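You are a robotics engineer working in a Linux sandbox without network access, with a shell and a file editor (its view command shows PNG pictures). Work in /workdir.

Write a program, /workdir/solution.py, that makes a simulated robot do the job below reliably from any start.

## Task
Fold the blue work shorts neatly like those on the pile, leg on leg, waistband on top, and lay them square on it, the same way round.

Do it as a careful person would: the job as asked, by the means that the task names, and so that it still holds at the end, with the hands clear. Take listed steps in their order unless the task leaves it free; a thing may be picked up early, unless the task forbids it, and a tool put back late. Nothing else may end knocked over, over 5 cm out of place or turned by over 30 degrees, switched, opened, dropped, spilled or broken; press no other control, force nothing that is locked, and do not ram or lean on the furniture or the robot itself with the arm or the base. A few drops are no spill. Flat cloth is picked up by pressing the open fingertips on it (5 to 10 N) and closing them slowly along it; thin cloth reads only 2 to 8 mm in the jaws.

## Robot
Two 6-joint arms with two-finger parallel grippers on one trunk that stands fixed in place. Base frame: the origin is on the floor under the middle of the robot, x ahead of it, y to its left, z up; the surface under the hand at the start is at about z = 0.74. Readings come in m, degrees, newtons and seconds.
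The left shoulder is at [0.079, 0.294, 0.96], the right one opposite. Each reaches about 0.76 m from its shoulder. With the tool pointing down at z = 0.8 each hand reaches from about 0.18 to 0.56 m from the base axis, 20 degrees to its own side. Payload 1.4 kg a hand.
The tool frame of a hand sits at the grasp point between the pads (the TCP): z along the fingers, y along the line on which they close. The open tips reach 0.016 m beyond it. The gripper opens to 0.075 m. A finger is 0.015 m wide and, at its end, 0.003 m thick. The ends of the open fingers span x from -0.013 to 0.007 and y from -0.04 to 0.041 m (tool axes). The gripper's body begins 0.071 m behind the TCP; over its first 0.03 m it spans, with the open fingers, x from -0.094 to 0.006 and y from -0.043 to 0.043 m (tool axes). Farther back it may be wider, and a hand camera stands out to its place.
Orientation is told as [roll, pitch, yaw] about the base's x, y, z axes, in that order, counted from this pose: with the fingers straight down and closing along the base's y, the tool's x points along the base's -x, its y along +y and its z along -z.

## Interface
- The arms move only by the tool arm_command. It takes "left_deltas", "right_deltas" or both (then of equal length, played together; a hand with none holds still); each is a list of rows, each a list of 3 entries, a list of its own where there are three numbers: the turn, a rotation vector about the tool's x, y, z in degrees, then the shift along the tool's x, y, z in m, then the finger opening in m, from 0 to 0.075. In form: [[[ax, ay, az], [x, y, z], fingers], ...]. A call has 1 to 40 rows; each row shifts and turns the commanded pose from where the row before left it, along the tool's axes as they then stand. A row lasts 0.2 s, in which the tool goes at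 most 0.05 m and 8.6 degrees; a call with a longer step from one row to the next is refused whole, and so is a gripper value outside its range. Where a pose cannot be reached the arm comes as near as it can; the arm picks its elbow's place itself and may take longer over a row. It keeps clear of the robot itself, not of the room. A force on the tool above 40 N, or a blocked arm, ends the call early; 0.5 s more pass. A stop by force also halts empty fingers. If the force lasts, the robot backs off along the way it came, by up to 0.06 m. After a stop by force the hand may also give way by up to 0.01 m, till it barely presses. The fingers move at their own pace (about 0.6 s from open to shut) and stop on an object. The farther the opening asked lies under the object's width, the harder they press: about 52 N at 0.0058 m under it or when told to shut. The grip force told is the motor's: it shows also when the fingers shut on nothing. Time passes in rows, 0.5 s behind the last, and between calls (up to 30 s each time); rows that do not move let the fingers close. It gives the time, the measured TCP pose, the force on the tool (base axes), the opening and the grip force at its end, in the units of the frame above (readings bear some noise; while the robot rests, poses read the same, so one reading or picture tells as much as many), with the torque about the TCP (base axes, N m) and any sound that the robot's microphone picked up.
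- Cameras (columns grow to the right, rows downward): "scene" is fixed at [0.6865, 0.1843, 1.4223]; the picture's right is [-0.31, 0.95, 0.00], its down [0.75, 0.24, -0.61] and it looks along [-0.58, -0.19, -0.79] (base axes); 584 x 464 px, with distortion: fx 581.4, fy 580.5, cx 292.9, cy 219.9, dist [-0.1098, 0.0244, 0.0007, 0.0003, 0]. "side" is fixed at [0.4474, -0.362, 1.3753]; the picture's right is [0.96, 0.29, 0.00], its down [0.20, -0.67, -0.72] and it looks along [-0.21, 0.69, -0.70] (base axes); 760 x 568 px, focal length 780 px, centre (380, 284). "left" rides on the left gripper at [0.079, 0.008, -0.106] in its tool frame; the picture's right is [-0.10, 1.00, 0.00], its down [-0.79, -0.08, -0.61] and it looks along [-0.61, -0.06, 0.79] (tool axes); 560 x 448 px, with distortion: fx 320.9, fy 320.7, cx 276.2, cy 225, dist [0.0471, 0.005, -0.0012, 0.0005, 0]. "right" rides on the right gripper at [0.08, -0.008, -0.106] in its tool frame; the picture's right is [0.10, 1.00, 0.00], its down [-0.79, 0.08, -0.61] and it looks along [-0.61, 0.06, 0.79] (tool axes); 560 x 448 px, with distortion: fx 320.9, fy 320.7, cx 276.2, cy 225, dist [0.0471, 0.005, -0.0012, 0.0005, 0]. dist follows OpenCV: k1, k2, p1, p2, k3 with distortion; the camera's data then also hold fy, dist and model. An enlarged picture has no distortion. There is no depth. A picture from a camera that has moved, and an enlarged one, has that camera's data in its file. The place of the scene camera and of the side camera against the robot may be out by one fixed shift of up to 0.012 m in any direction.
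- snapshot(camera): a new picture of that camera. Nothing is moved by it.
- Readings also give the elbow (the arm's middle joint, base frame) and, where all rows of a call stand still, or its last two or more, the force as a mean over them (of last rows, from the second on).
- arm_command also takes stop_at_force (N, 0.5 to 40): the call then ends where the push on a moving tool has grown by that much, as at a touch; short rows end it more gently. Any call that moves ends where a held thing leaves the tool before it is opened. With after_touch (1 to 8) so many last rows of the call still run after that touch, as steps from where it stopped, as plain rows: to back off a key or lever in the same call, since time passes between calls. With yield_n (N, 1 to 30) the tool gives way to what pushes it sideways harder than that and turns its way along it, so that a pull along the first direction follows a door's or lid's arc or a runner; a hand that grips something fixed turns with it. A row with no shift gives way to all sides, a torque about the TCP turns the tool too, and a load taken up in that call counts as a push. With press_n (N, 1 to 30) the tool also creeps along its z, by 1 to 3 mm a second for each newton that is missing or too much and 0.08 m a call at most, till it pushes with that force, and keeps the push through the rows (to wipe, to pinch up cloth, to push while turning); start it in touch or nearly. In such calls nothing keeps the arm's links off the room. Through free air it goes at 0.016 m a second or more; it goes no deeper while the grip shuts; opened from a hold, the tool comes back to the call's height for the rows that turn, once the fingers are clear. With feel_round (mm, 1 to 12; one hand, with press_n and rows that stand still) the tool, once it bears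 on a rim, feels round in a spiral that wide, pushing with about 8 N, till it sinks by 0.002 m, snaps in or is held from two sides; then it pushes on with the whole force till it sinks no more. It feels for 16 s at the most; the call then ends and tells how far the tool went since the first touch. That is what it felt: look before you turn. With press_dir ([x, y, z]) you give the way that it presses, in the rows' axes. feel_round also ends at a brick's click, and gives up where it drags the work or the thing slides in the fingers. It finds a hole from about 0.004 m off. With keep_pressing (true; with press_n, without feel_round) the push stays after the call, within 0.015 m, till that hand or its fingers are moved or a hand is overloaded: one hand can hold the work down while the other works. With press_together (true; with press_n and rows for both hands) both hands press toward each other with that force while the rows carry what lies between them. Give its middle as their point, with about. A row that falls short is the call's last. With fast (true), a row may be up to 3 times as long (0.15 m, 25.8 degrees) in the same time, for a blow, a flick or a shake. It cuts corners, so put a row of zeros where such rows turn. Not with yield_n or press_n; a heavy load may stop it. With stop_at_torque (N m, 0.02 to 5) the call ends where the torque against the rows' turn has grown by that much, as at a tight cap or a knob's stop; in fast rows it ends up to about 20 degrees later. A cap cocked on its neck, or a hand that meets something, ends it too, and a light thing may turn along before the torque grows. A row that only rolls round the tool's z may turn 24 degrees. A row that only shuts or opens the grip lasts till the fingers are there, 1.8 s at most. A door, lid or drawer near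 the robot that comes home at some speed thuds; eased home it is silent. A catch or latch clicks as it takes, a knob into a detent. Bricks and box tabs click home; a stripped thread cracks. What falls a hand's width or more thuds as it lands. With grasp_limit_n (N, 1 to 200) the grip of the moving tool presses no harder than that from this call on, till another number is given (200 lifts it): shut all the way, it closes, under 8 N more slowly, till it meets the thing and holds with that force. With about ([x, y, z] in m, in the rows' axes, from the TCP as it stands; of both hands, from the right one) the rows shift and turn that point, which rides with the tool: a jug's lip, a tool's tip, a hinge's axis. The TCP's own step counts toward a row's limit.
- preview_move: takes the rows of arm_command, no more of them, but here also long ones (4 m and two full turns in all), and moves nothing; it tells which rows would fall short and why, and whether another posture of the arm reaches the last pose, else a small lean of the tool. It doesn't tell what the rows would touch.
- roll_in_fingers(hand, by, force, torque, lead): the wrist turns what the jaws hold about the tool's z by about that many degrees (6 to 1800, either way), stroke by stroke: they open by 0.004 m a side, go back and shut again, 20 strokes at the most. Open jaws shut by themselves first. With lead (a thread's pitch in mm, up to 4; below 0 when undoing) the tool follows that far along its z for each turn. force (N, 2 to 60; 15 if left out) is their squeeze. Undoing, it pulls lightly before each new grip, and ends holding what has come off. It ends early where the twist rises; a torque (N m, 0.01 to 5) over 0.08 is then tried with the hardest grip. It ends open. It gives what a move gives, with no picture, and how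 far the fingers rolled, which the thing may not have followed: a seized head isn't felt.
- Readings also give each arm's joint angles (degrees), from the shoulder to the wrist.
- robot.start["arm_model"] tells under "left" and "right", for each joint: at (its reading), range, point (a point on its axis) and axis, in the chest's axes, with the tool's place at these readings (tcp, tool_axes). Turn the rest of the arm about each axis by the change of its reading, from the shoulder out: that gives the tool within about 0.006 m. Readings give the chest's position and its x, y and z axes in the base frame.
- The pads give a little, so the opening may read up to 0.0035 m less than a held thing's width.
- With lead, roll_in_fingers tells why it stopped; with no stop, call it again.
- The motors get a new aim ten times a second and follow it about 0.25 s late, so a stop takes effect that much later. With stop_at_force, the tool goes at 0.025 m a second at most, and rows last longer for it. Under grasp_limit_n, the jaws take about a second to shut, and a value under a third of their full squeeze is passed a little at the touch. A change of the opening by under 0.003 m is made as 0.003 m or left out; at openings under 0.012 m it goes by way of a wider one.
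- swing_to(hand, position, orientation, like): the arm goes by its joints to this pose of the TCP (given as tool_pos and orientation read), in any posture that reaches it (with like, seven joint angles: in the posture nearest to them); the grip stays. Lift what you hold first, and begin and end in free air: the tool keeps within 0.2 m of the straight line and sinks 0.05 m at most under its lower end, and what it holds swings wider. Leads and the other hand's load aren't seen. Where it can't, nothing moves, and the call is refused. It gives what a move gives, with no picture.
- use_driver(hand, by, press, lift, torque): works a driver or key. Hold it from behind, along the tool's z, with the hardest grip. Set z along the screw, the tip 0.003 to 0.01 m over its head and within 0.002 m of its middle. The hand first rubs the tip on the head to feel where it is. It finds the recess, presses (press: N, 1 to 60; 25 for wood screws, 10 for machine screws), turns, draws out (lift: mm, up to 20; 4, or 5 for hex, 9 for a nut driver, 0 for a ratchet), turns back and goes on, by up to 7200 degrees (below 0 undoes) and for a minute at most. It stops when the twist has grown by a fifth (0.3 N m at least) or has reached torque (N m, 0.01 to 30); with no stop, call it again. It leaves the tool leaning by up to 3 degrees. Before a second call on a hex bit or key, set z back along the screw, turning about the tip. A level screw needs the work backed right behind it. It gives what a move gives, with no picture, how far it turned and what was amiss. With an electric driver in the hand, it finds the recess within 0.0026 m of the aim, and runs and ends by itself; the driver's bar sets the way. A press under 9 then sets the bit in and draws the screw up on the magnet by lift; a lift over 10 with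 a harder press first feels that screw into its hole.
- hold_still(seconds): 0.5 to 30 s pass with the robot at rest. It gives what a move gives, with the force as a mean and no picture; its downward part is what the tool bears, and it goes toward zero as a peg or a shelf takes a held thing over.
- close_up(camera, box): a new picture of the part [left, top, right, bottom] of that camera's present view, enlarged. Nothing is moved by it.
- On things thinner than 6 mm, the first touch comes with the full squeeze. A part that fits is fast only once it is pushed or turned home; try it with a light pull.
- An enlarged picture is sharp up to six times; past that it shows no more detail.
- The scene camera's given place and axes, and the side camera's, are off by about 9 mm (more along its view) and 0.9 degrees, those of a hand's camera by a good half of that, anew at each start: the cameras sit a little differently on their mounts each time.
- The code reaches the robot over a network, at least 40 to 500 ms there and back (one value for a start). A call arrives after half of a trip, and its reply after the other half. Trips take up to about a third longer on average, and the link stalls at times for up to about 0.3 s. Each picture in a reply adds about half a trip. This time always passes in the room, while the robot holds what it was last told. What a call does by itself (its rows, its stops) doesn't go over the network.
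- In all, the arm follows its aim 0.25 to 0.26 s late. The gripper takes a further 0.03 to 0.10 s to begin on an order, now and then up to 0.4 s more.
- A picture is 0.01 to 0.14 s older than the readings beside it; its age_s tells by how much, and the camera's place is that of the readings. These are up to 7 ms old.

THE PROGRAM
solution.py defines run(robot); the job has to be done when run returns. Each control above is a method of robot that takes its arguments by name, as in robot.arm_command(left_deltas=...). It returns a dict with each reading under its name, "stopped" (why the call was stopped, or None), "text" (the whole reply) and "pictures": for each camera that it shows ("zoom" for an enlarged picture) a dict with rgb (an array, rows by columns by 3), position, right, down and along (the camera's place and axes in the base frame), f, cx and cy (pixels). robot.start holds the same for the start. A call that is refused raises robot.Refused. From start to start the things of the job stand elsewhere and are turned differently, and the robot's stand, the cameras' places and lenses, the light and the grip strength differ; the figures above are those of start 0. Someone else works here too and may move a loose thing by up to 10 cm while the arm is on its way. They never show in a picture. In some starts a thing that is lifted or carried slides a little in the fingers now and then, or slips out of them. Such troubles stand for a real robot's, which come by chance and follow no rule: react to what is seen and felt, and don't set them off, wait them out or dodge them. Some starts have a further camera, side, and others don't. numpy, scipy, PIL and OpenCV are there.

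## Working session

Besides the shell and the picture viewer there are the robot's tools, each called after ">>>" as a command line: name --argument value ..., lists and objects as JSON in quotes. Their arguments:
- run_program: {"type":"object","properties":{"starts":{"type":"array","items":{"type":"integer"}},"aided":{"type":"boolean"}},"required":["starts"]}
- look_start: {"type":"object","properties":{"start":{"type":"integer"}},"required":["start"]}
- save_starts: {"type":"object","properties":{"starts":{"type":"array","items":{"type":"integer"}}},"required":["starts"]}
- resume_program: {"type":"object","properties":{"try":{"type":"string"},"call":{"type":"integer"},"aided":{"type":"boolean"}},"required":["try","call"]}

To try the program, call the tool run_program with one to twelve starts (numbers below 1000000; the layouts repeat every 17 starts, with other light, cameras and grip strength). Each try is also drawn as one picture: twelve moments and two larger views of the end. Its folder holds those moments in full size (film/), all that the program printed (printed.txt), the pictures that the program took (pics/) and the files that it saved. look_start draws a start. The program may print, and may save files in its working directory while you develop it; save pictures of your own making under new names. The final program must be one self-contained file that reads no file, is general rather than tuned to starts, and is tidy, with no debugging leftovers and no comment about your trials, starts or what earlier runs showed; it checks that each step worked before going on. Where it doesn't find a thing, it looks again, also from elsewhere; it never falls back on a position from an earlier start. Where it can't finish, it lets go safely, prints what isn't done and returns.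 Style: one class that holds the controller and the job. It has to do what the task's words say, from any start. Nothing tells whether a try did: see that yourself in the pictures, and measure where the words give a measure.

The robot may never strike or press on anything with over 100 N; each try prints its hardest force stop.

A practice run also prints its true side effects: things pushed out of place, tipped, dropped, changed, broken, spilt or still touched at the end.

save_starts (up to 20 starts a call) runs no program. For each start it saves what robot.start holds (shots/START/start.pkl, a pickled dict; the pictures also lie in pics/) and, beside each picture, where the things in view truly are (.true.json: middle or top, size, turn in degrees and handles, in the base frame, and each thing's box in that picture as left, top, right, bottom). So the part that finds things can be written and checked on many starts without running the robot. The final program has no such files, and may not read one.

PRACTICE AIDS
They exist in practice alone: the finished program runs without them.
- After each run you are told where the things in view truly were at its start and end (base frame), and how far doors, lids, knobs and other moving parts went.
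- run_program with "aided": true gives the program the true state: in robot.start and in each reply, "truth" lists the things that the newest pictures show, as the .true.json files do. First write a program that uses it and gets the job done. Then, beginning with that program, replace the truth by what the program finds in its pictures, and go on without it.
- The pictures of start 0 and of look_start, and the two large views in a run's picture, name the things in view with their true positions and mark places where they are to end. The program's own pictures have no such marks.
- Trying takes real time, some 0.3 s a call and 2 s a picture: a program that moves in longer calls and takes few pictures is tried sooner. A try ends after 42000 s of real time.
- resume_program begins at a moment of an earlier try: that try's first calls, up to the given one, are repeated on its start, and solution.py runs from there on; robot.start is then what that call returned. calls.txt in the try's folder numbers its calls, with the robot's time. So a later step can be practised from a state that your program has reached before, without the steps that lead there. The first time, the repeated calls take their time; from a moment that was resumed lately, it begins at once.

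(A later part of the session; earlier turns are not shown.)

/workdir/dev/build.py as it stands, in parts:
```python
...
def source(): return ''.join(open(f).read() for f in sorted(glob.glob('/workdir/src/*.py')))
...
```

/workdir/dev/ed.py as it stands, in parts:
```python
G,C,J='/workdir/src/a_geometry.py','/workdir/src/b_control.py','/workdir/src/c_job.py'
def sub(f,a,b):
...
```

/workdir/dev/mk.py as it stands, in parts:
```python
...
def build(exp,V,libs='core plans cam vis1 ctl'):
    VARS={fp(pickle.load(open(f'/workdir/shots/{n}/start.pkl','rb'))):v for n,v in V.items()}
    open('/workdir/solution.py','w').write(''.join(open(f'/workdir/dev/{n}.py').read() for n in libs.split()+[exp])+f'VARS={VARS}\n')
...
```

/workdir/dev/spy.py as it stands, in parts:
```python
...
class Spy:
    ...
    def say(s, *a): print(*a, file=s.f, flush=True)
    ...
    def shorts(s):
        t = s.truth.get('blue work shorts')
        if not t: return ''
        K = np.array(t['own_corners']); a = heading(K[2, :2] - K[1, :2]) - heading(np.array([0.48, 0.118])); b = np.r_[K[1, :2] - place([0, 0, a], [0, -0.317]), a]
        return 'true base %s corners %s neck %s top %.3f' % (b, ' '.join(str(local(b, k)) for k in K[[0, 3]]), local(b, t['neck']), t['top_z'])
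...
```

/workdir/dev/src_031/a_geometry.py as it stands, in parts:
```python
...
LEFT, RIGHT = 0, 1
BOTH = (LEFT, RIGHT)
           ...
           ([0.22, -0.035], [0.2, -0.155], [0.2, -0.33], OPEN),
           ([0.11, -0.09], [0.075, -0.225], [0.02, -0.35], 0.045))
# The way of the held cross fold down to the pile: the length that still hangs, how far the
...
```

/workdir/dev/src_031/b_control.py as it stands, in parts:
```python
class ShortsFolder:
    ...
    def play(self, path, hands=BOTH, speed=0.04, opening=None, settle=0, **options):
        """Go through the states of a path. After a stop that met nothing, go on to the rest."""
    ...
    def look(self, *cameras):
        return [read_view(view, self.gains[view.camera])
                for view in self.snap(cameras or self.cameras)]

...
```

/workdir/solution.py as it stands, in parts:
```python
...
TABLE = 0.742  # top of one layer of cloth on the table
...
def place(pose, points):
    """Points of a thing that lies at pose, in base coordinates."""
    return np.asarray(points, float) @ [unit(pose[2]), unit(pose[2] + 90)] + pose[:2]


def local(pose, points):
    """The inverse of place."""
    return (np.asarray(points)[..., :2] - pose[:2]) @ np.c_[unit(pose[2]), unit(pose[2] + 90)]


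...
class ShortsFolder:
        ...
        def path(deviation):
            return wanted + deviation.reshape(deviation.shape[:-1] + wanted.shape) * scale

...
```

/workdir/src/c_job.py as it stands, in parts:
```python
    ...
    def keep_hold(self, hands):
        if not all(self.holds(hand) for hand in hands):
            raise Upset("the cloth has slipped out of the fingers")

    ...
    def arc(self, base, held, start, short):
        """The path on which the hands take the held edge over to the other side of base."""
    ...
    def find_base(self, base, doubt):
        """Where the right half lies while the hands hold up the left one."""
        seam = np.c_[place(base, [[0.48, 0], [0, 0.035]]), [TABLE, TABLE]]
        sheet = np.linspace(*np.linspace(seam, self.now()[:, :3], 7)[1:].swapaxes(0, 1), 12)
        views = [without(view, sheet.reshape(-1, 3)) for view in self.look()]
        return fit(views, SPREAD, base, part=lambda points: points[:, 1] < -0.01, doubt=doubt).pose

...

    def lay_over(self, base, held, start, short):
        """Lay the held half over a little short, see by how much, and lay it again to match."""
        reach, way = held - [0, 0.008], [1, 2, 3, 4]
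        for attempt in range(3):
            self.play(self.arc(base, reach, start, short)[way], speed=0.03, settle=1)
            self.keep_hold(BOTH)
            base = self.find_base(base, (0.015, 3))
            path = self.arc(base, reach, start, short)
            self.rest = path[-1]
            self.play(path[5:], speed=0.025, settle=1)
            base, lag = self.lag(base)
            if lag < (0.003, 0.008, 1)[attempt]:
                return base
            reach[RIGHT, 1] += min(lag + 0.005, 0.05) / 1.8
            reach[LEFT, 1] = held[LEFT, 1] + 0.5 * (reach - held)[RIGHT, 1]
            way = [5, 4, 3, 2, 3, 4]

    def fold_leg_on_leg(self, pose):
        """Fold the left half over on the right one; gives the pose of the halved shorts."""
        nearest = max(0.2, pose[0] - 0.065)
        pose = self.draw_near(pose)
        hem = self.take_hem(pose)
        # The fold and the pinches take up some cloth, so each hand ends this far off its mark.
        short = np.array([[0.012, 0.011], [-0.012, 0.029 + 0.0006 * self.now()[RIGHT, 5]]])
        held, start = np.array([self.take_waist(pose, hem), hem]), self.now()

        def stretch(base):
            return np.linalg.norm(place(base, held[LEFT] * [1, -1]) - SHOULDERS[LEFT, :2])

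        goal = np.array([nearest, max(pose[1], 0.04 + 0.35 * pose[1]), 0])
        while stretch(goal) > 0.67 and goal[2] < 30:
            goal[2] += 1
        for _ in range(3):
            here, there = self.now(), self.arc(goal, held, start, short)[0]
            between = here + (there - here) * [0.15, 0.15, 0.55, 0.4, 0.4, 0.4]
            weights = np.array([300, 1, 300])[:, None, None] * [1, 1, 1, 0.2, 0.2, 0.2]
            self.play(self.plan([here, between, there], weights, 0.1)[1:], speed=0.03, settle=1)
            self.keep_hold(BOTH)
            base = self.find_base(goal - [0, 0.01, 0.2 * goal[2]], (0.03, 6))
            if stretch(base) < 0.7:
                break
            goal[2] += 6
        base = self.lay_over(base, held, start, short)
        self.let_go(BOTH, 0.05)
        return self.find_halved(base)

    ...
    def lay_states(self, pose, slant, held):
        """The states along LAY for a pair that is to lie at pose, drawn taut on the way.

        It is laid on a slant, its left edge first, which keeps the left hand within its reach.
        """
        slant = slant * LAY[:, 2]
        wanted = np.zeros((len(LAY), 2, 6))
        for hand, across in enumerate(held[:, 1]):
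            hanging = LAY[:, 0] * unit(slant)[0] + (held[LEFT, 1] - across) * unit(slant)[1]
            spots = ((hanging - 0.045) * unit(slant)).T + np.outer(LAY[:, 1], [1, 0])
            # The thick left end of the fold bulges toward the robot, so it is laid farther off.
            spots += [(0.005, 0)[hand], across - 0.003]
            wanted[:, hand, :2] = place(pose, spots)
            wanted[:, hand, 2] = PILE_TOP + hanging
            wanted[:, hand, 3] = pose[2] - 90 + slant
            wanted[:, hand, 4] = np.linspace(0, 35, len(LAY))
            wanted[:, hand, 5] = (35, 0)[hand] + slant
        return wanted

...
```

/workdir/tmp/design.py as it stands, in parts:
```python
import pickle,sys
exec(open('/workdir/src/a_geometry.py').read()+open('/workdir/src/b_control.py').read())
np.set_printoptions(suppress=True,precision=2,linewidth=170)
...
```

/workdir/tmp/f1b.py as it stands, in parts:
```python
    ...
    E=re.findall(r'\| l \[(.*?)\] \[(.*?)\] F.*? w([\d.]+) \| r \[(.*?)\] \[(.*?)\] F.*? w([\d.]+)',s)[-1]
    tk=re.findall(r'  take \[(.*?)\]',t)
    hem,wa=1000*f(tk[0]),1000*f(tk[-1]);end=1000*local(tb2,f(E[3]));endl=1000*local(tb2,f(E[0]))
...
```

```bash
cd /workdir; cat tmp/lagan.py; echo ------; cat tmp/lag2.py; echo -----; cat dev/top.py; echo ----; cat dev/judge.py; echo ----; cat tmp/j32.py; echo; echo ---; cat dev/endpic.py; head -c 1500 dev/truths.py
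```

```text
import sys,re,glob,numpy as np
sys.path.insert(0,'dev');import build;exec(build.source())
f=lambda s:np.array(s.replace(',',' ').split(),float)
for d in sorted(glob.glob(f'runs/{sys.argv[1]}_start*')):
    t=open(d+'/log.txt').read();n=int(d.split('start')[1])
    fb=re.findall(r'find_base<fold_leg_on_leg \[(.*?)\].*seen ([\d.]+).*true base \[(.*?)\]',t)[-1];est,tb=f(fb[0]),f(fb[2])
    H=re.findall(r'find_halved \[(.*?)\].*true base \[(.*?)\] corners \[(.*?)\] \[(.*?)\] neck \[(.*?)\]',t)
    Ls=re.findall(r'lag<draw_level \[(.*?)\].*seen ([\d.]+).*true base \[(.*?)\]',t)
    s=t[t.rindex('find_base'):t.index('let_go<fold_leg')]
    E=re.findall(r'\| l \[(.*?)\] \[(.*?)\] F\[(.*?)\] w([\d.]+) \| r \[(.*?)\] \[(.*?)\] F\[(.*?)\] w([\d.]+)',s)
    G=re.findall(r'gather<take .*\| r .*? w([\d.]+)',t)[-1]
    print(n,'L%-2d'%(n%17),'w%.1f'%(1000*float(G)),'berr %2.0f'%(1000*local(tb,place(est,[0.085,0]))[1]),'lag',' '.join('%3.0f/%3.0f(%s)'%(1000*local(est,place(f(l[0]),[0.085,0]))[1],1000*local(f(l[2]),place(f(l[0]),[0.085,0]))[1],l[1]) for l in Ls).ljust(45),
      'R',' '.join('%.0f'%(1000*local(est,f(e[4]))[1]) for e in E).ljust(15),'L',' '.join('%.0f'%(1000*local(est,f(e[0]))[1]) for e in E).ljust(15),'base mv %2.0f'%(1000*local(tb,place(f(H[0][1]),[0.2,-0.2]))[1]+200),
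      '| hem %3.0f %3.0f waist %3.0f %3.0f'%(1000*f(H[0][2])[1]+317,1000*f(H[1][2])[1]+317,1000*f(H[0][3])[1]+198,1000*f(H[1][3])[1]+198))
------
import sys,re
sys.path.insert(0,'/workdir/dev')
from top import *
f=lambda s:np.array(s.replace(',',' ').split(),float)
def inseam(p): return (np.abs(p[:,0]-0.085)<0.07)&(p[:,1]>-0.04)
def outer(p): return (p[:,1]<-0.05)
def crease(p): return (np.abs(p[:,0]-0.39)<0.08)&(p[:,1]>-0.01)
def crease2(p): return (np.abs(p[:,0]-0.26)<0.05)&(p[:,1]>-0.01)
ims=[]
for n in sys.argv[2].split(','):
    run=sys.argv[1]+'_'+n;L=load(run);t=open(f'runs/{run.replace("_","_start")}/log.txt').read()
    est=f(re.findall(r'find_base<fold_leg_on_leg \[(.*?)\]',t)[-1])
    H=re.findall(r'find_halved \[(.*?)\].*true base \[(.*?)\] corners \[(.*?)\] \[(.*?)\] neck \[(.*?)\]',t)
    E=[e for e in L if e['tag'].startswith('lag')];out=''
    for k in sorted({0,len(E)//4-1}):
        V=[read_view(vw(run,e),e['gains'][e['cam']]) for e in E[4*k:4*k+4]];tb=true_base(E[4*k+3])
        o=fit(V,HALVED,est,(TABLE,TABLE),outer,(0.015,3));g=o.pose+np.r_[0.012*unit(est[2]+90),0]
        i=fit(V,HALVED,g,HALVED_EDGES,inseam,(0.025,3));c=fit(V,HALVED,g,(0.748,0.755),crease,(0.025,3));c2=fit(V,HALVED,g,(0.748,0.755),crease2,(0.025,3))
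        m=lambda a,b,p:1000*(local(a,place(b,p))[1]-p[1])
        out+=' | oerr %3.0f %3.0f (%.2f) in %3.0f/%3.0f (%.2f) mid %3.0f/%3.0f cr %3.0f/%3.0f (%.2f)'%(m(tb,o.pose,[.085,-.3]),m(tb,o.pose,[.39,-.2]),o.seen,m(o.pose,i.pose,[.085,0]),m(tb,i.pose,[.085,0]),i.seen,m(o.pose,c2.pose,[.26,0]),m(tb,c2.pose,[.26,0]),m(o.pose,c.pose,[.39,0]),m(tb,c.pose,[.39,0]),c.seen)
    print(n,out.ljust(140),'| hem %3.0f waist %3.0f'%(1000*f(H[1][2])[1]+317,1000*f(H[1][3])[1]+198))
    if len(ims)<12:
        for e in E[2:4]: ims.append(tile(run,e,'h',0.0018))
sheet(ims,6)
-----
"""calibrated top-down pictures from log.pkl"""
import sys,pickle
sys.path.insert(0,'/workdir/dev');import build
exec(build.source())
class R: pass
def load(run): return pickle.load(open(f'/workdir/runs/{run.replace("_","_start")}/log.pkl','rb'))
_A={}
def ctl(run,e):
    r=R();n=run.split('_')[1]
    r.start=pickle.load(open(f'/workdir/shots/{n}/start.pkl','rb')) if 'first' not in e else e['first']
    c=ShortsFolder(r);c.last=e['read'];c.bias=e['bias'];c.mount=e['mount'];c.pile=e['pile'];return c
def vw(run,e):
    v=ctl(run,e).view(e['cam'],e['pic']);v.rgb=np.clip(e['pic']['rgb']*e.get('gains',{}).get(e['cam'],1),0,255).astype(np.uint8);return v
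def ortho(v,pose,box,res,z):
    us=np.arange(box[1],box[0],-res);vs=np.arange(box[3],box[2],-res)
    G=np.stack(np.meshgrid(us,vs,indexing='ij'),-1).reshape(-1,2)
    P=project(v,np.c_[place(pose,G),np.full(len(G),z)]).reshape(len(us),len(vs),2).astype(np.float32)
    return cv2.remap(v.rgb,P[...,0],P[...,1],cv2.INTER_LINEAR)
def draw(im,pts,box,res,col=(255,0,0)):
    p=np.c_[(box[3]-pts[:,1])/res,(box[1]-pts[:,0])/res]
    cv2.polylines(im,[np.round(p).astype(np.int32)],True,col,1,cv2.LINE_AA)
def truth(e,name): return [t for t in e['truth'] if t['name']==name]
def true_base(e):
    t=truth(e,'blue work shorts')[0];K=np.array(t['own_corners']); a = heading(K[2, :2] - K[1, :2]) - heading(np.array([0.48, 0.118])); return np.r_[K[1, :2] - place([0, 0, a], [0, -0.317]), a]
def true_pile(e):
    t=max(truth(e,'folded blue shorts'),key=lambda t:t['centre'][2]);a=t['yaw']+90;return np.r_[t['centre'][:2]-place([0,0,a],[0.139,-0.1585]),a]
def boost(im):
    f=im.astype(np.float32);b=(f[...,2]-f[...,0])/(f[...,2]+f[...,0]+10)>0.085
    if b.sum()<100: return im
    g=f.mean(2);m=cv2.GaussianBlur(g*b,(0,0),25)/(cv2.GaussianBlur(b.astype(np.float32),(0,0),25)+1e-3)
    o=f.copy();o[b]=np.clip(150+(cv2.GaussianBlur(g,(0,0),0.7)/(m+1)-1)[b,None]*450,0,255)*[0.8,0.9,1];return o.astype(np.uint8)
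def sheet(ims,cols,out='/workdir/tmp/a.png'):
    while len(ims)%cols: ims.append(ims[0]*0)
    cv2.imwrite(out,np.vstack([np.hstack(ims[i:i+cols]) for i in range(0,len(ims),cols)])[...,::-1])
def tile(run,e,kind,res=0.0015):
    v=vw(run,e)
    if kind=='h': pose,box,z,out=true_base(e),(-0.05,0.53,-0.37,0.06),0.746,HALVED
    else: pose,box,z,out=true_pile(e),(-0.07,0.35,-0.38,0.07),0.787,FOLDED
    im=np.ascontiguousarray(boost(ortho(v,pose,box,res,z)));draw(im,out,box,res)
    cv2.putText(im,f"{run} {e['cam']} #{e['n']}",(4,14),0,0.5,(255,0,255),1,cv2.LINE_AA);return im
if __name__=='__main__':
    kind,res,cols,batch,starts=sys.argv[1:6];ims=[]
    for s in starts.split(','):
        run=batch+'_'+s;L=load(run)
        for a in sys.argv[6:]:
            tag,cam,k=a.split(':');E=[e for e in L if tag in e['tag'] and e['cam']==cam]
            try: ims.append(tile(run,E[int(k)],kind,float(res)))
            except IndexError: ims.append(tile(run,L[-1],kind,float(res))*0)
    sheet(ims,int(cols))
----
import numpy as np
def unit(a): return np.array([np.cos(np.radians(a)),np.sin(np.radians(a))])
def show(n,top,yaw,mid,K,neck):
    a=yaw+90;R=np.c_[unit(a),unit(a+90)];o=np.array(top)-R@[0.139,-0.1585]
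    f=lambda p:tuple(int(x) for x in np.round(1000*(np.array(p)-o)@R))
    print(n,'L%d'%(n%17),'mid',f(mid),'hems',f(K[0]),f(K[1]),'waist',f(K[2]),f(K[3]),'neck',f(neck))
D=[(1000,(.382,-.551),-85,(.362,-.531),[(.439,-.686),(.457,-.711),(.522,-.568),(.504,-.565)],(.494,-.379)),
(1001,(.33,-.514),-93,(.319,-.49),[(.353,-.668),(.399,-.676),(.481,-.537),(.454,-.545)],(.467,-.355)),
(1002,(.344,-.504),-88,(.324,-.481),[(.383,-.66),(.415,-.652),(.48,-.516),(.468,-.539)],(.466,-.345)),
(1003,(.419,-.413),-84,(.409,-.399),[(.464,-.555),(.512,-.558),(.571,-.439),(.549,-.432)],(.541,-.25)),
(1004,(.328,-.615),-89,(.307,-.593),[(.387,-.732),(.4,-.764),(.465,-.653),(.439,-.653)],(.453,-.468)),
(1005,(.365,-.507),-89,(.348,-.489),[(.376,-.67),(.419,-.671),(.52,-.537),(.493,-.529)],(.5,-.347)),
(1006,(.329,-.509),-86,(.314,-.487),[(.37,-.651),(.403,-.664),(.487,-.527),(.46,-.521)],(.454,-.338)),
(1007,(.406,-.617),-92,(.392,-.592),[(.467,-.744),(.469,-.775),(.545,-.653),(.525,-.644)],(.533,-.461)),
(1008,(.342,-.403),-85,(.329,-.388),[(.391,-.551),(.424,-.566),(.486,-.441),(.475,-.425)],(.468,-.245)),
(1009,(.425,-.423),-90,(.414,-.398),[(.452,-.575),(.51,-.557),(.573,-.436),(.566,-.443)],(.557,-.255)),
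(1010,(.406,-.406),-89,(.393,-.39),[(.445,-.561),(.466,-.574),(.551,-.446),(.535,-.432)],(.541,-.251)),
(1011,(.415,-.457),-93,(.408,-.438),[(.446,-.618),(.489,-.616),(.561,-.503),(.544,-.488)],(.555,-.306))]
if __name__=='__main__':
    for d in D: show(*d)
----
import sys;sys.path.insert(0,'/workdir/dev')
from judge import show
from truths import T
D={1036:((.327,-.495),[(.368,-.666),(.398,-.678),(.491,-.548),(.471,-.537)],(.479,-.356)),
1037:((.414,-.396),[(.474,-.555),(.514,-.56),(.57,-.44),(.552,-.434)],(.546,-.251)),
1038:((.302,-.585),[(.342,-.748),(.395,-.754),(.465,-.632),(.455,-.627)],(.441,-.444)),
1039:((.363,-.494),[(.389,-.644),(.427,-.682),(.519,-.553),(.506,-.516)],(.501,-.355)),
1040:((.32,-.498),[(.359,-.666),(.381,-.686),(.481,-.553),(.468,-.536)],(.467,-.358)),
1041:((.397,-.603),[(.404,-.726),(.467,-.784),(.541,-.669),(.532,-.666)],(.542,-.48)),
1042:((.335,-.389),[(.394,-.555),(.444,-.543),(.492,-.445),(.49,-.433)],(.48,-.25)),
1043:((.418,-.399),[(.455,-.58),(.508,-.562),(.57,-.448),(.565,-.453)],(.566,-.264)),
1044:((.393,-.392),[(.442,-.554),(.482,-.567),(.548,-.461),(.539,-.436)],(.546,-.263)),
1045:((.404,-.443),[(.425,-.628),(.459,-.638),(.558,-.503),(.552,-.492)],(.562,-.308)),
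1046:((.393,-.393),[(.465,-.569),(.499,-.549),(.545,-.429),(.538,-.443)],(.528,-.251)),
1047:((.399,-.393),[(.451,-.566),(.484,-.568),(.546,-.457),(.54,-.445)],(.552,-.262))}
for n,(mid,K,neck) in D.items(): show(n,*T[n][0],mid,K,neck)

---
"""top-down end pictures of unaided runs: camera error from the picture of the bare pile at the same pose"""
import sys,json,glob,os
sys.path.insert(0,'/workdir/dev')
from top import *
from PIL import Image
def pic(f):
    p=json.load(open(f[:-4]+'.json'));p['rgb']=np.array(Image.open(f).convert('RGB'));return p
def pose_of(c,yaw): a=yaw+90;return np.r_[np.array(c)-place([0,0,a],[0.139,-0.1585]),a]
CONT=FOLDED.astype(np.float32)*1000
def sd(P): return np.array([-cv2.pointPolygonTest(CONT,(float(x),float(y)),True) for x,y in P*1000])/1000
def views(run):
    F=sorted(glob.glob(f'/workdir/runs/{run}/pics/*_right.png'));P=[pic(f) for f in F];last=P[-1]
    same=[i for i,p in enumerate(P[:-1]) if np.linalg.norm(np.array(p['position'])-last['position'])<0.03 and np.dot(p['along'],last['along'])>0.99]
    V=[make_view(p) for p in P];g=white_balance(V[1:6]);out=[]
    for i in (same[0],len(P)-1):
        v=read_view(V[i],g);v.rgb=np.clip(P[i]['rgb']*g,0,255).astype(np.uint8);v.pivot=v.centre;out.append(v)
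    return out
def calib(v,top,low):
    best=None
    for x0 in np.r_[[np.zeros(6)],0.07*np.eye(3,6),-0.07*np.eye(3,6)]:
        r=calib1(v,top,low,x0)
        if best is None or r[1]<best[1]: best=r
        if best[1]<1: break
    return best
def calib1(v,top,low,x0):
    def res(x):
        w=nudged(v,x);D=np.min([sd(local(p,on_level(w,rays,z)[0])) for p,z in ((top,0.769),(top,0.759),(low,0.753),(low,0.743))],0)
        return np.r_[D/0.002,x/np.array([.05,.05,.05,.008,.008,.008])]
    rays=v.edges;x=x0
    for gate in (0.09,0.03,0.012):
        rays=v.edges;rays=rays[np.abs(res(x)[:-6])*0.002<gate]
        x=least_squares(res,x,loss='soft_l1',x_scale=0.01,diff_step=None,jac=lambda x:np.array([(res(x+e)-res(x-e))/4e-4 for e in 2e-4*np.eye(6)]).T).x
    return x,np.median(np.abs(res(x)[:-6]))*2,len(rays)
def one(run,top,low,res=0.0012):
    b,a=views(run);x,err,n=calib(b,top,low);box=(-0.06,0.34,-0.37,0.06)
    a=nudged(a,x);o=[1000*_ for _ in (overhang(a,top),)]
    im=np.ascontiguousarray(boost(ortho(a,top,box,res,0.782)));draw(im,FOLDED,box,res);draw(im,local(top,place(low,FOLDED)),box,res,(255,200,0))
    cv2.putText(im,run,(4,14),0,0.5,(255,0,255),1,cv2.LINE_AA)
    print(run,'calib %.1fmm n=%d'%(err,n),'beyond far,left,near,right',o[0].round());return im
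if __name__=='__main__':
    import importlib;T=importlib.import_module('truths').T
    ims=[one(f'{sys.argv[1]}_start{n}',pose_of(*T[int(n)][0]),pose_of(*T[int(n)][1])) for n in sys.argv[2].split(',')]
    sheet(ims,4)
T={1000:(((.382,-.551),-85),((.388,-.544),-87)),1001:(((.33,-.514),-93),((.336,-.509),-96)),1002:(((.344,-.504),-88),((.35,-.498),-91)),
1003:(((.419,-.413),-84),((.424,-.407),-87)),1004:(((.328,-.615),-89),((.333,-.609),-91)),1005:(((.365,-.507),-89),((.37,-.5),-92)),
1006:(((.329,-.509),-86),((.334,-.503),-89)),1007:(((.406,-.617),-92),((.412,-.611),-94)),1008:(((.342,-.403),-84.5),((.347,-.396),-87)),
1009:(((.425,-.423),-90),((.432,-.416),-93)),1010:(((.406,-.406),-89),((.412,-.4),-91)),1011:(((.415,-.457),-93),((.422,-.451),-95))}
for n in range(1012,1100):
    for m in list(T):
        if m%17==n%17 and m<1012: T[n]=T[m]
T[1012]=(((.404,-.414),-85),((.409,-.408),-88));T[1013]=(((.413,-.411),-90),((.418,-.405),-92));T[1014]=(((.394,-.508),-94),((.4,-.502),-97))
T[1015]=(((.331,-.569),-86),((.336,-.562),-89));T[1016]=(((.425,-.615),-86),((.43,-.609),-89))
for n in range(1029,1100):
    if 1012<=n-17*((n-1012)//17)<=1016: T[n]=T[n-17*((n-1012)//17)]
```

```bash
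cd /workdir; cp dev/solution_031.py solution.py; cat > tmp/w34.py <<'E'
import sys,re,glob,numpy as np
sys.path.insert(0,'dev');import build;exec(build.source())
np.set_printoptions(suppress=True,precision=3,linewidth=220)
f=lambda s:np.array(s.replace(',',' ').split(),float)
for d in sorted(glob.glob(f'runs/{sys.argv[1]}_start*')):
    t=open(d+'/log.txt').read();n=int(d.split('start')[1])
    est=f(re.findall(r'find_base<lay_over \[(.*?)\]',t)[-1])
    held=[f(x) for x in re.findall(r'     take \[(.*?)\]',t)]
    H=re.findall(r'find_halved \[(.*?)\].*true base \[(.*?)\] corners \[(.*?)\] \[(.*?)\] neck \[(.*?)\]',t)
    E=re.findall(r'lay_over<.*?\| l \[(.*?)\] \[(.*?)\] F\[(.*?)\] w([\d.]+) \| r \[(.*?)\] \[(.*?)\] F\[(.*?)\] w([\d.]+)',t)
    G=re.findall(r'gather<take .*\| l \[.*?\] \[(.*?)\].*? w([\d.]+)',t)[-1]
    tb=f(H[1][1])
    s=''
    for e in E[-2:]:
        p=f(e[0]); s+=' L %s z%3.0f %s'%((1000*local(est,p)).round(),1000*(p[2]-TABLE),f(e[1])-[est[2],0,0])
    print(n,'base',est,'held',held[1],'pinch',G,s,'berr %2.0f'%(1000*local(tb,place(est,[0.43,-0.1]))[1]+100),'| waist %3.0f %3.0f'%(1000*f(H[0][3])[1]+198,1000*f(H[1][3])[1]+198), 'neck',f(H[1][4])[1])
E
OMP_NUM_THREADS=1 python3 tmp/w34.py 034; python3 tmp/j32.py
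```

```text
203 base [ 0.194  0.021 14.499] held [0.43 0.17] pinch ('-19.   0.  26.', '0.0056')  L [436. -68.] z102 [-23.499  10.     42.   ] L [ 441. -152.] z 15 [-25.499   6.     48.   ] berr  7 | waist  23  14 neck -0.003
221 base [0.183 0.089 4.103] held [0.435 0.17 ] pinch ('-19.   1.  34.', '0.0034')  L [441. -67.] z102 [-17.103  12.     45.   ] L [ 446. -153.] z 14 [-20.103  15.     48.   ] berr 10 | waist  26   9 neck -0.006
222 base [ 0.206 -0.026 21.906] held [0.432 0.171] pinch ('-19.   0.  30.', '0.0047')  L [440. -71.] z110 [-24.906   7.     44.   ] L [ 445. -158.] z 15 [-26.906   2.     48.   ] berr -1 | waist  23  21 neck -0.002
234 base [ 0.214 -0.034 23.338] held [0.427 0.174] pinch ('-15.   0.  26.', '0.0038')  L [432. -69.] z107 [-25.338   6.     42.   ] L [ 438. -154.] z 16 [-26.338  -5.     48.   ] berr  4 | waist  27  21 neck -0.001
240 base [ 0.196  0.021 14.878] held [0.433 0.17 ] pinch ('-19.   1.  26.', '0.0062')  L [436. -64.] z102 [-23.878   9.     42.   ] L [ 444. -150.] z 18 [-27.878   4.     49.   ] berr  1 | waist  15   8 neck -0.005
241 base [ 0.194  0.016 14.238] held [0.43 0.17] pinch ('-20.   0.  27.', '0.0058')  L [436. -64.] z104 [-22.238  10.     40.   ] L [ 440. -151.] z 14 [-23.238   7.     48.   ] berr -0 | waist  20  13 neck -0.003
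244 base [ 0.22   0.059 20.592] held [0.435 0.174] pinch ('-10.   2.  39.', '0.0032')  L [438. -68.] z107 [-24.592  10.     49.   ] L [ 440. -156.] z 23 [-40.592  11.     51.   ] berr  5 | waist   4  -2 neck -0.012
247 base [0.217 0.076 5.728] held [0.434 0.17 ] pinch ('-17.   1.  32.', '0.0055')  L [432. -82.] z106 [-19.728  11.     45.   ] L [ 444. -150.] z 16 [-27.728  14.     49.   ] berr -8 | waist  16   4 neck -0.008
249 base [ 0.196  0.023 14.893] held [0.431 0.172] pinch ('-20.   0.  26.', '0.0062')  L [437. -66.] z106 [-22.893   9.     42.   ] L [ 444. -158.] z 17 [-25.893   7.     49.   ] berr  4 | waist  19  12 neck -0.004
250 base [ 0.2   -0.005 18.402] held [0.431 0.169] pinch ('-20.   0.  30.', '0.0044')  L [439. -69.] z107 [-23.402  10.     42.   ] L [ 443. -155.] z 15 [-25.402   6.     48.   ] berr -3 | waist  27  19 neck -0.001
252 base [ 0.199  0.004 18.297] held [0.431 0.171] pinch ('-19.   0.  27.', '0.0030')  L [435. -66.] z105 [-24.297   8.     42.   ] L [ 440. -151.] z 14 [-26.297   4.     48.   ] berr 15 | waist  29  24 neck -0.0
253 base [ 0.192  0.016 14.849] held [0.431 0.17 ] pinch ('-20.   0.  27.', '0.0048')  L [440. -71.] z108 [-22.849   8.     44.   ] L [ 441. -156.] z 18 [-28.849   2.     49.   ] berr  6 | waist  16  13 neck -0.003
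1036 L16 mid (122, -149) hems (157, -321) (187, -334) waist (284, -208) (265, -196) neck (279, -15)
1037 L0 mid (136, -141) hems (179, -305) (218, -315) waist (286, -201) (269, -193) neck (282, -11)
1038 L1 mid (114, -128) hems (151, -292) (204, -299) waist (276, -178) (266, -173) neck (255, 11)
1039 L2 mid (137, -145) hems (161, -296) (198, -335) waist (292, -207) (280, -170) neck (278, -9)
1040 L3 mid (131, -147) hems (158, -317) (179, -339) waist (288, -213) (276, -195) neck (287, -17)
1041 L4 mid (130, -145) hems (141, -268) (206, -323) waist (276, -206) (267, -203) neck (270, -17)
1042 L5 mid (133, -144) hems (176, -315) (227, -308) waist (284, -215) (283, -203) neck (291, -19)
1043 L6 mid (132, -135) hems (169, -316) (222, -298) waist (284, -184) (279, -189) neck (280, 0)
1044 L7 mid (126, -144) hems (172, -307) (212, -321) waist (280, -216) (271, -191) neck (281, -18)
1045 L8 mid (127, -145) hems (158, -329) (192, -337) waist (284, -197) (278, -186) neck (278, -2)
1046 L9 mid (130, -137) hems (186, -318) (222, -301) waist (278, -186) (270, -199) neck (277, -7)
1047 L10 mid (125, -141) hems (177, -314) (210, -316) waist (272, -205) (266, -193) neck (278, -10)
```

```bash
cd /workdir; OMP_NUM_THREADS=1 python3 dev/top.py h 0.0017 6 034 253,244,203,222,234,249,221,240,247,250,252,241 find_halved:right:1
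```

```text
(no output)
```

View /workdir/tmp/a.png

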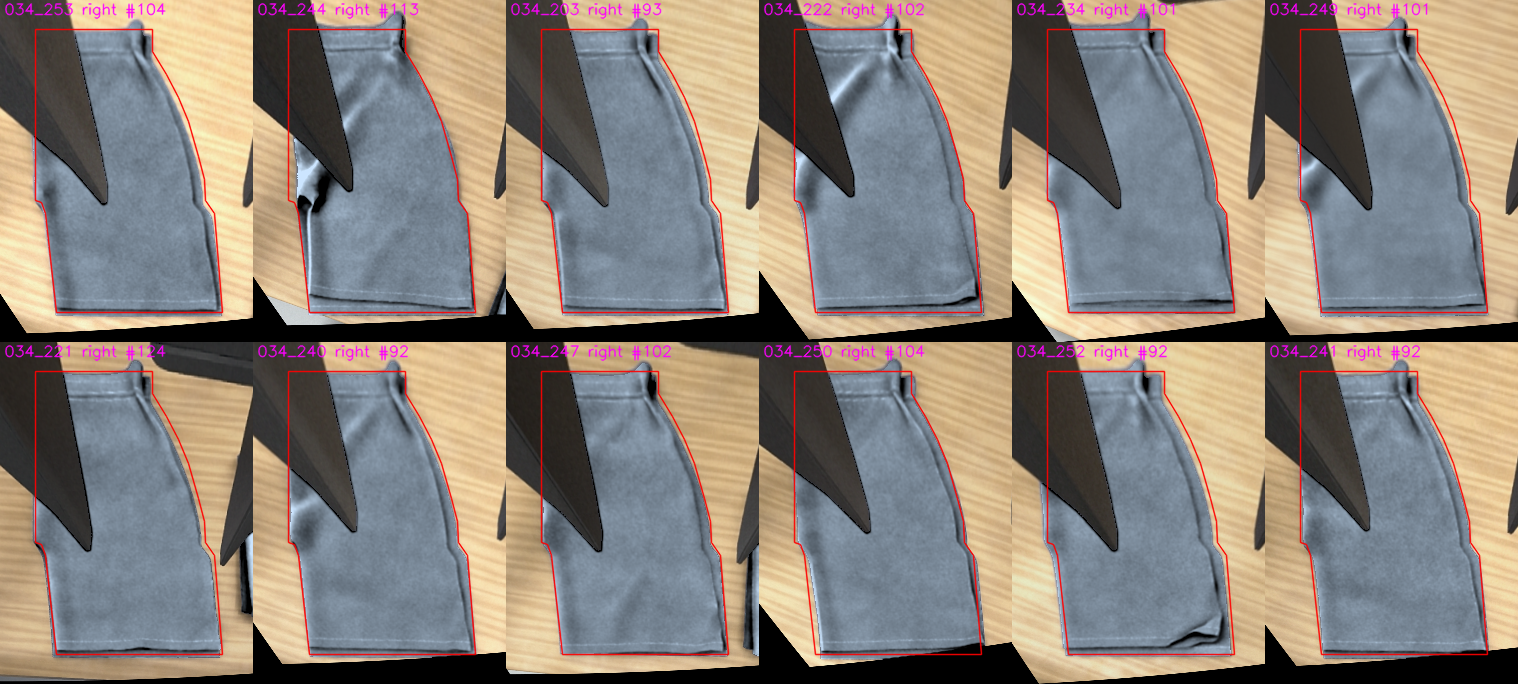

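```bash
cd /workdir; cp -r src dev/src_034; python3 - <<'E'
p='src/c_job.py';s=open(p).read()
a=s.index('    def lay_over(');b=s.index('    def fold_leg_on_leg(')
s=s[:a]+'''    def lay_over(self, base, held, start, short):
        """Lay the held half over a little short, see by how much, and lay it again to match."""
        reach, way = held - [[0, 0.006], [0, 0.008]], [1, 2, 3, 4]
        for allowed in (0.003, 0.008, np.inf):
            self.play(self.arc(base, reach, start, short)[way], speed=0.03, settle=1)
            self.keep_hold(BOTH)
            base = self.find_base(base, (0.015, 3))
            path = self.arc(base, reach, start, short)
            self.rest = path[-1]
            self.play(path[5:], speed=0.025, settle=1)
            base, lag = self.lag(base)
            if lag < allowed:
                return base
            reach[:, 1] += min(lag + 0.005, 0.05) * np.array([0.45, 0.55])
            way = [5, 4, 3, 2, 3, 4]

'''+s[b:]
s=s.replace('across - 0.003]','across]')
open(p,'w').write(s)
p='src/a_geometry.py';s=open(p).read()
s=s.replace('''[0.02, -0.35], 0.045))''','''[0.02, -0.35], 0.045),
           ([0.11, -0.09], [0.085, -0.25], [-0.015, -0.325], 0.03))''')
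open(p,'w').write(s)
E
cat > dev/e25.py <<'E'
import sys;sys.path.insert(0,'/workdir/dev');from build import *
build(extra='''
_rise = ShortsFolder.rise
def _r(s, hands, height=0.06):
    _rise(s, hands, height)
    if sys._getframe(1).f_code.co_name == 'smooth_edge' and list(hands) == [RIGHT] and sys._getframe(1).f_locals['hold'][0] < 0.2:
        s.look('scene'); s.robot.say('    stroke', s.robot.shorts())
ShortsFolder.rise = _r
''')
E
python3 dev/e25.py; cat dev/dry.sh; OMP_NUM_THREADS=1 timeout 500 python3 dev/fake3.py 2 > tmp/dry.out 2>&1; tail -3 tmp/dry.out | cut -c1-300; grep -c . tmp/dry.out; grep -E "tight|Trace|Error" tmp/dry.out | head; grep -E "smooth_edge" tmp/dry.out | tail -8 | cut -c1-200
```

```text
cd /workdir; (OMP_NUM_THREADS=1 python3 dev/fake3.py ${1:-0 2 4 6 8 10 12 14 16} > tmp/o1 2>&1 & OMP_NUM_THREADS=1 python3 dev/fake3.py ${2:-1 3 5 7 9 11 13 15} > tmp/o2 2>&1; wait; cat tmp/o1 tmp/o2 | grep -v "None$" | sed 's/tip err.*//' | cut -c1-150 | tr '\n' ' ' | sed 's/ \([0-9]* cpu\)/\n\1/g;s/  */ /g'; echo)
#146 look_at_pile<square_up t=168 w=20 | r [ 0.364 -0.406  0.998] [-99.   5. -15.] F[-1.  0. -0.] w0.0750
    overhang [ -5.  -0.  -4. -12.] None
END None
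109
#90 touch<smooth_edge t=91 w=14 | r [ 0.338 -0.185  0.743] [-76.  -0. -14.] F[-1.  0. -0.] w0.0450
#91 smooth_edge<run t=94 w=14 | r [ 0.318 -0.307  0.749] [-76.  -0. -14.] F[-1.  0. -0.] w0.0450
#94 smooth_edge<run t=97 w=15 | r [ 0.354 -0.206  0.772] [-75.   0. -10.] F[-1.  0. -0.] w0.0300
#95 touch<smooth_edge t=98 w=15 | r [ 0.354 -0.206  0.75 ] [-75.   0. -10.] F[-1.  0. -0.] w0.0300
#96 touch<smooth_edge t=99 w=15 | r [ 0.354 -0.206  0.743] [-75.   0. -10.] F[-1.  0. -0.] w0.0300
#97 touch<smooth_edge t=100 w=15 | r [ 0.354 -0.206  0.743] [-75.   0. -10.] F[-1.  0. -0.] w0.0300
#98 smooth_edge<run t=102 w=15 | r [ 0.276 -0.303  0.749] [-75.   0. -10.] F[-1.  0. -0.] w0.0300
#102 find_halved<smooth_edge t=110 w=15 | l [0.49  0.184 0.996] [-65.  11.   1.] F[-0. -0. -0.] w0.0750 | r [ 0.316 -0.215  0.996] [14.  1. -1.] F[-1.  0. -0.] w0.0750
```

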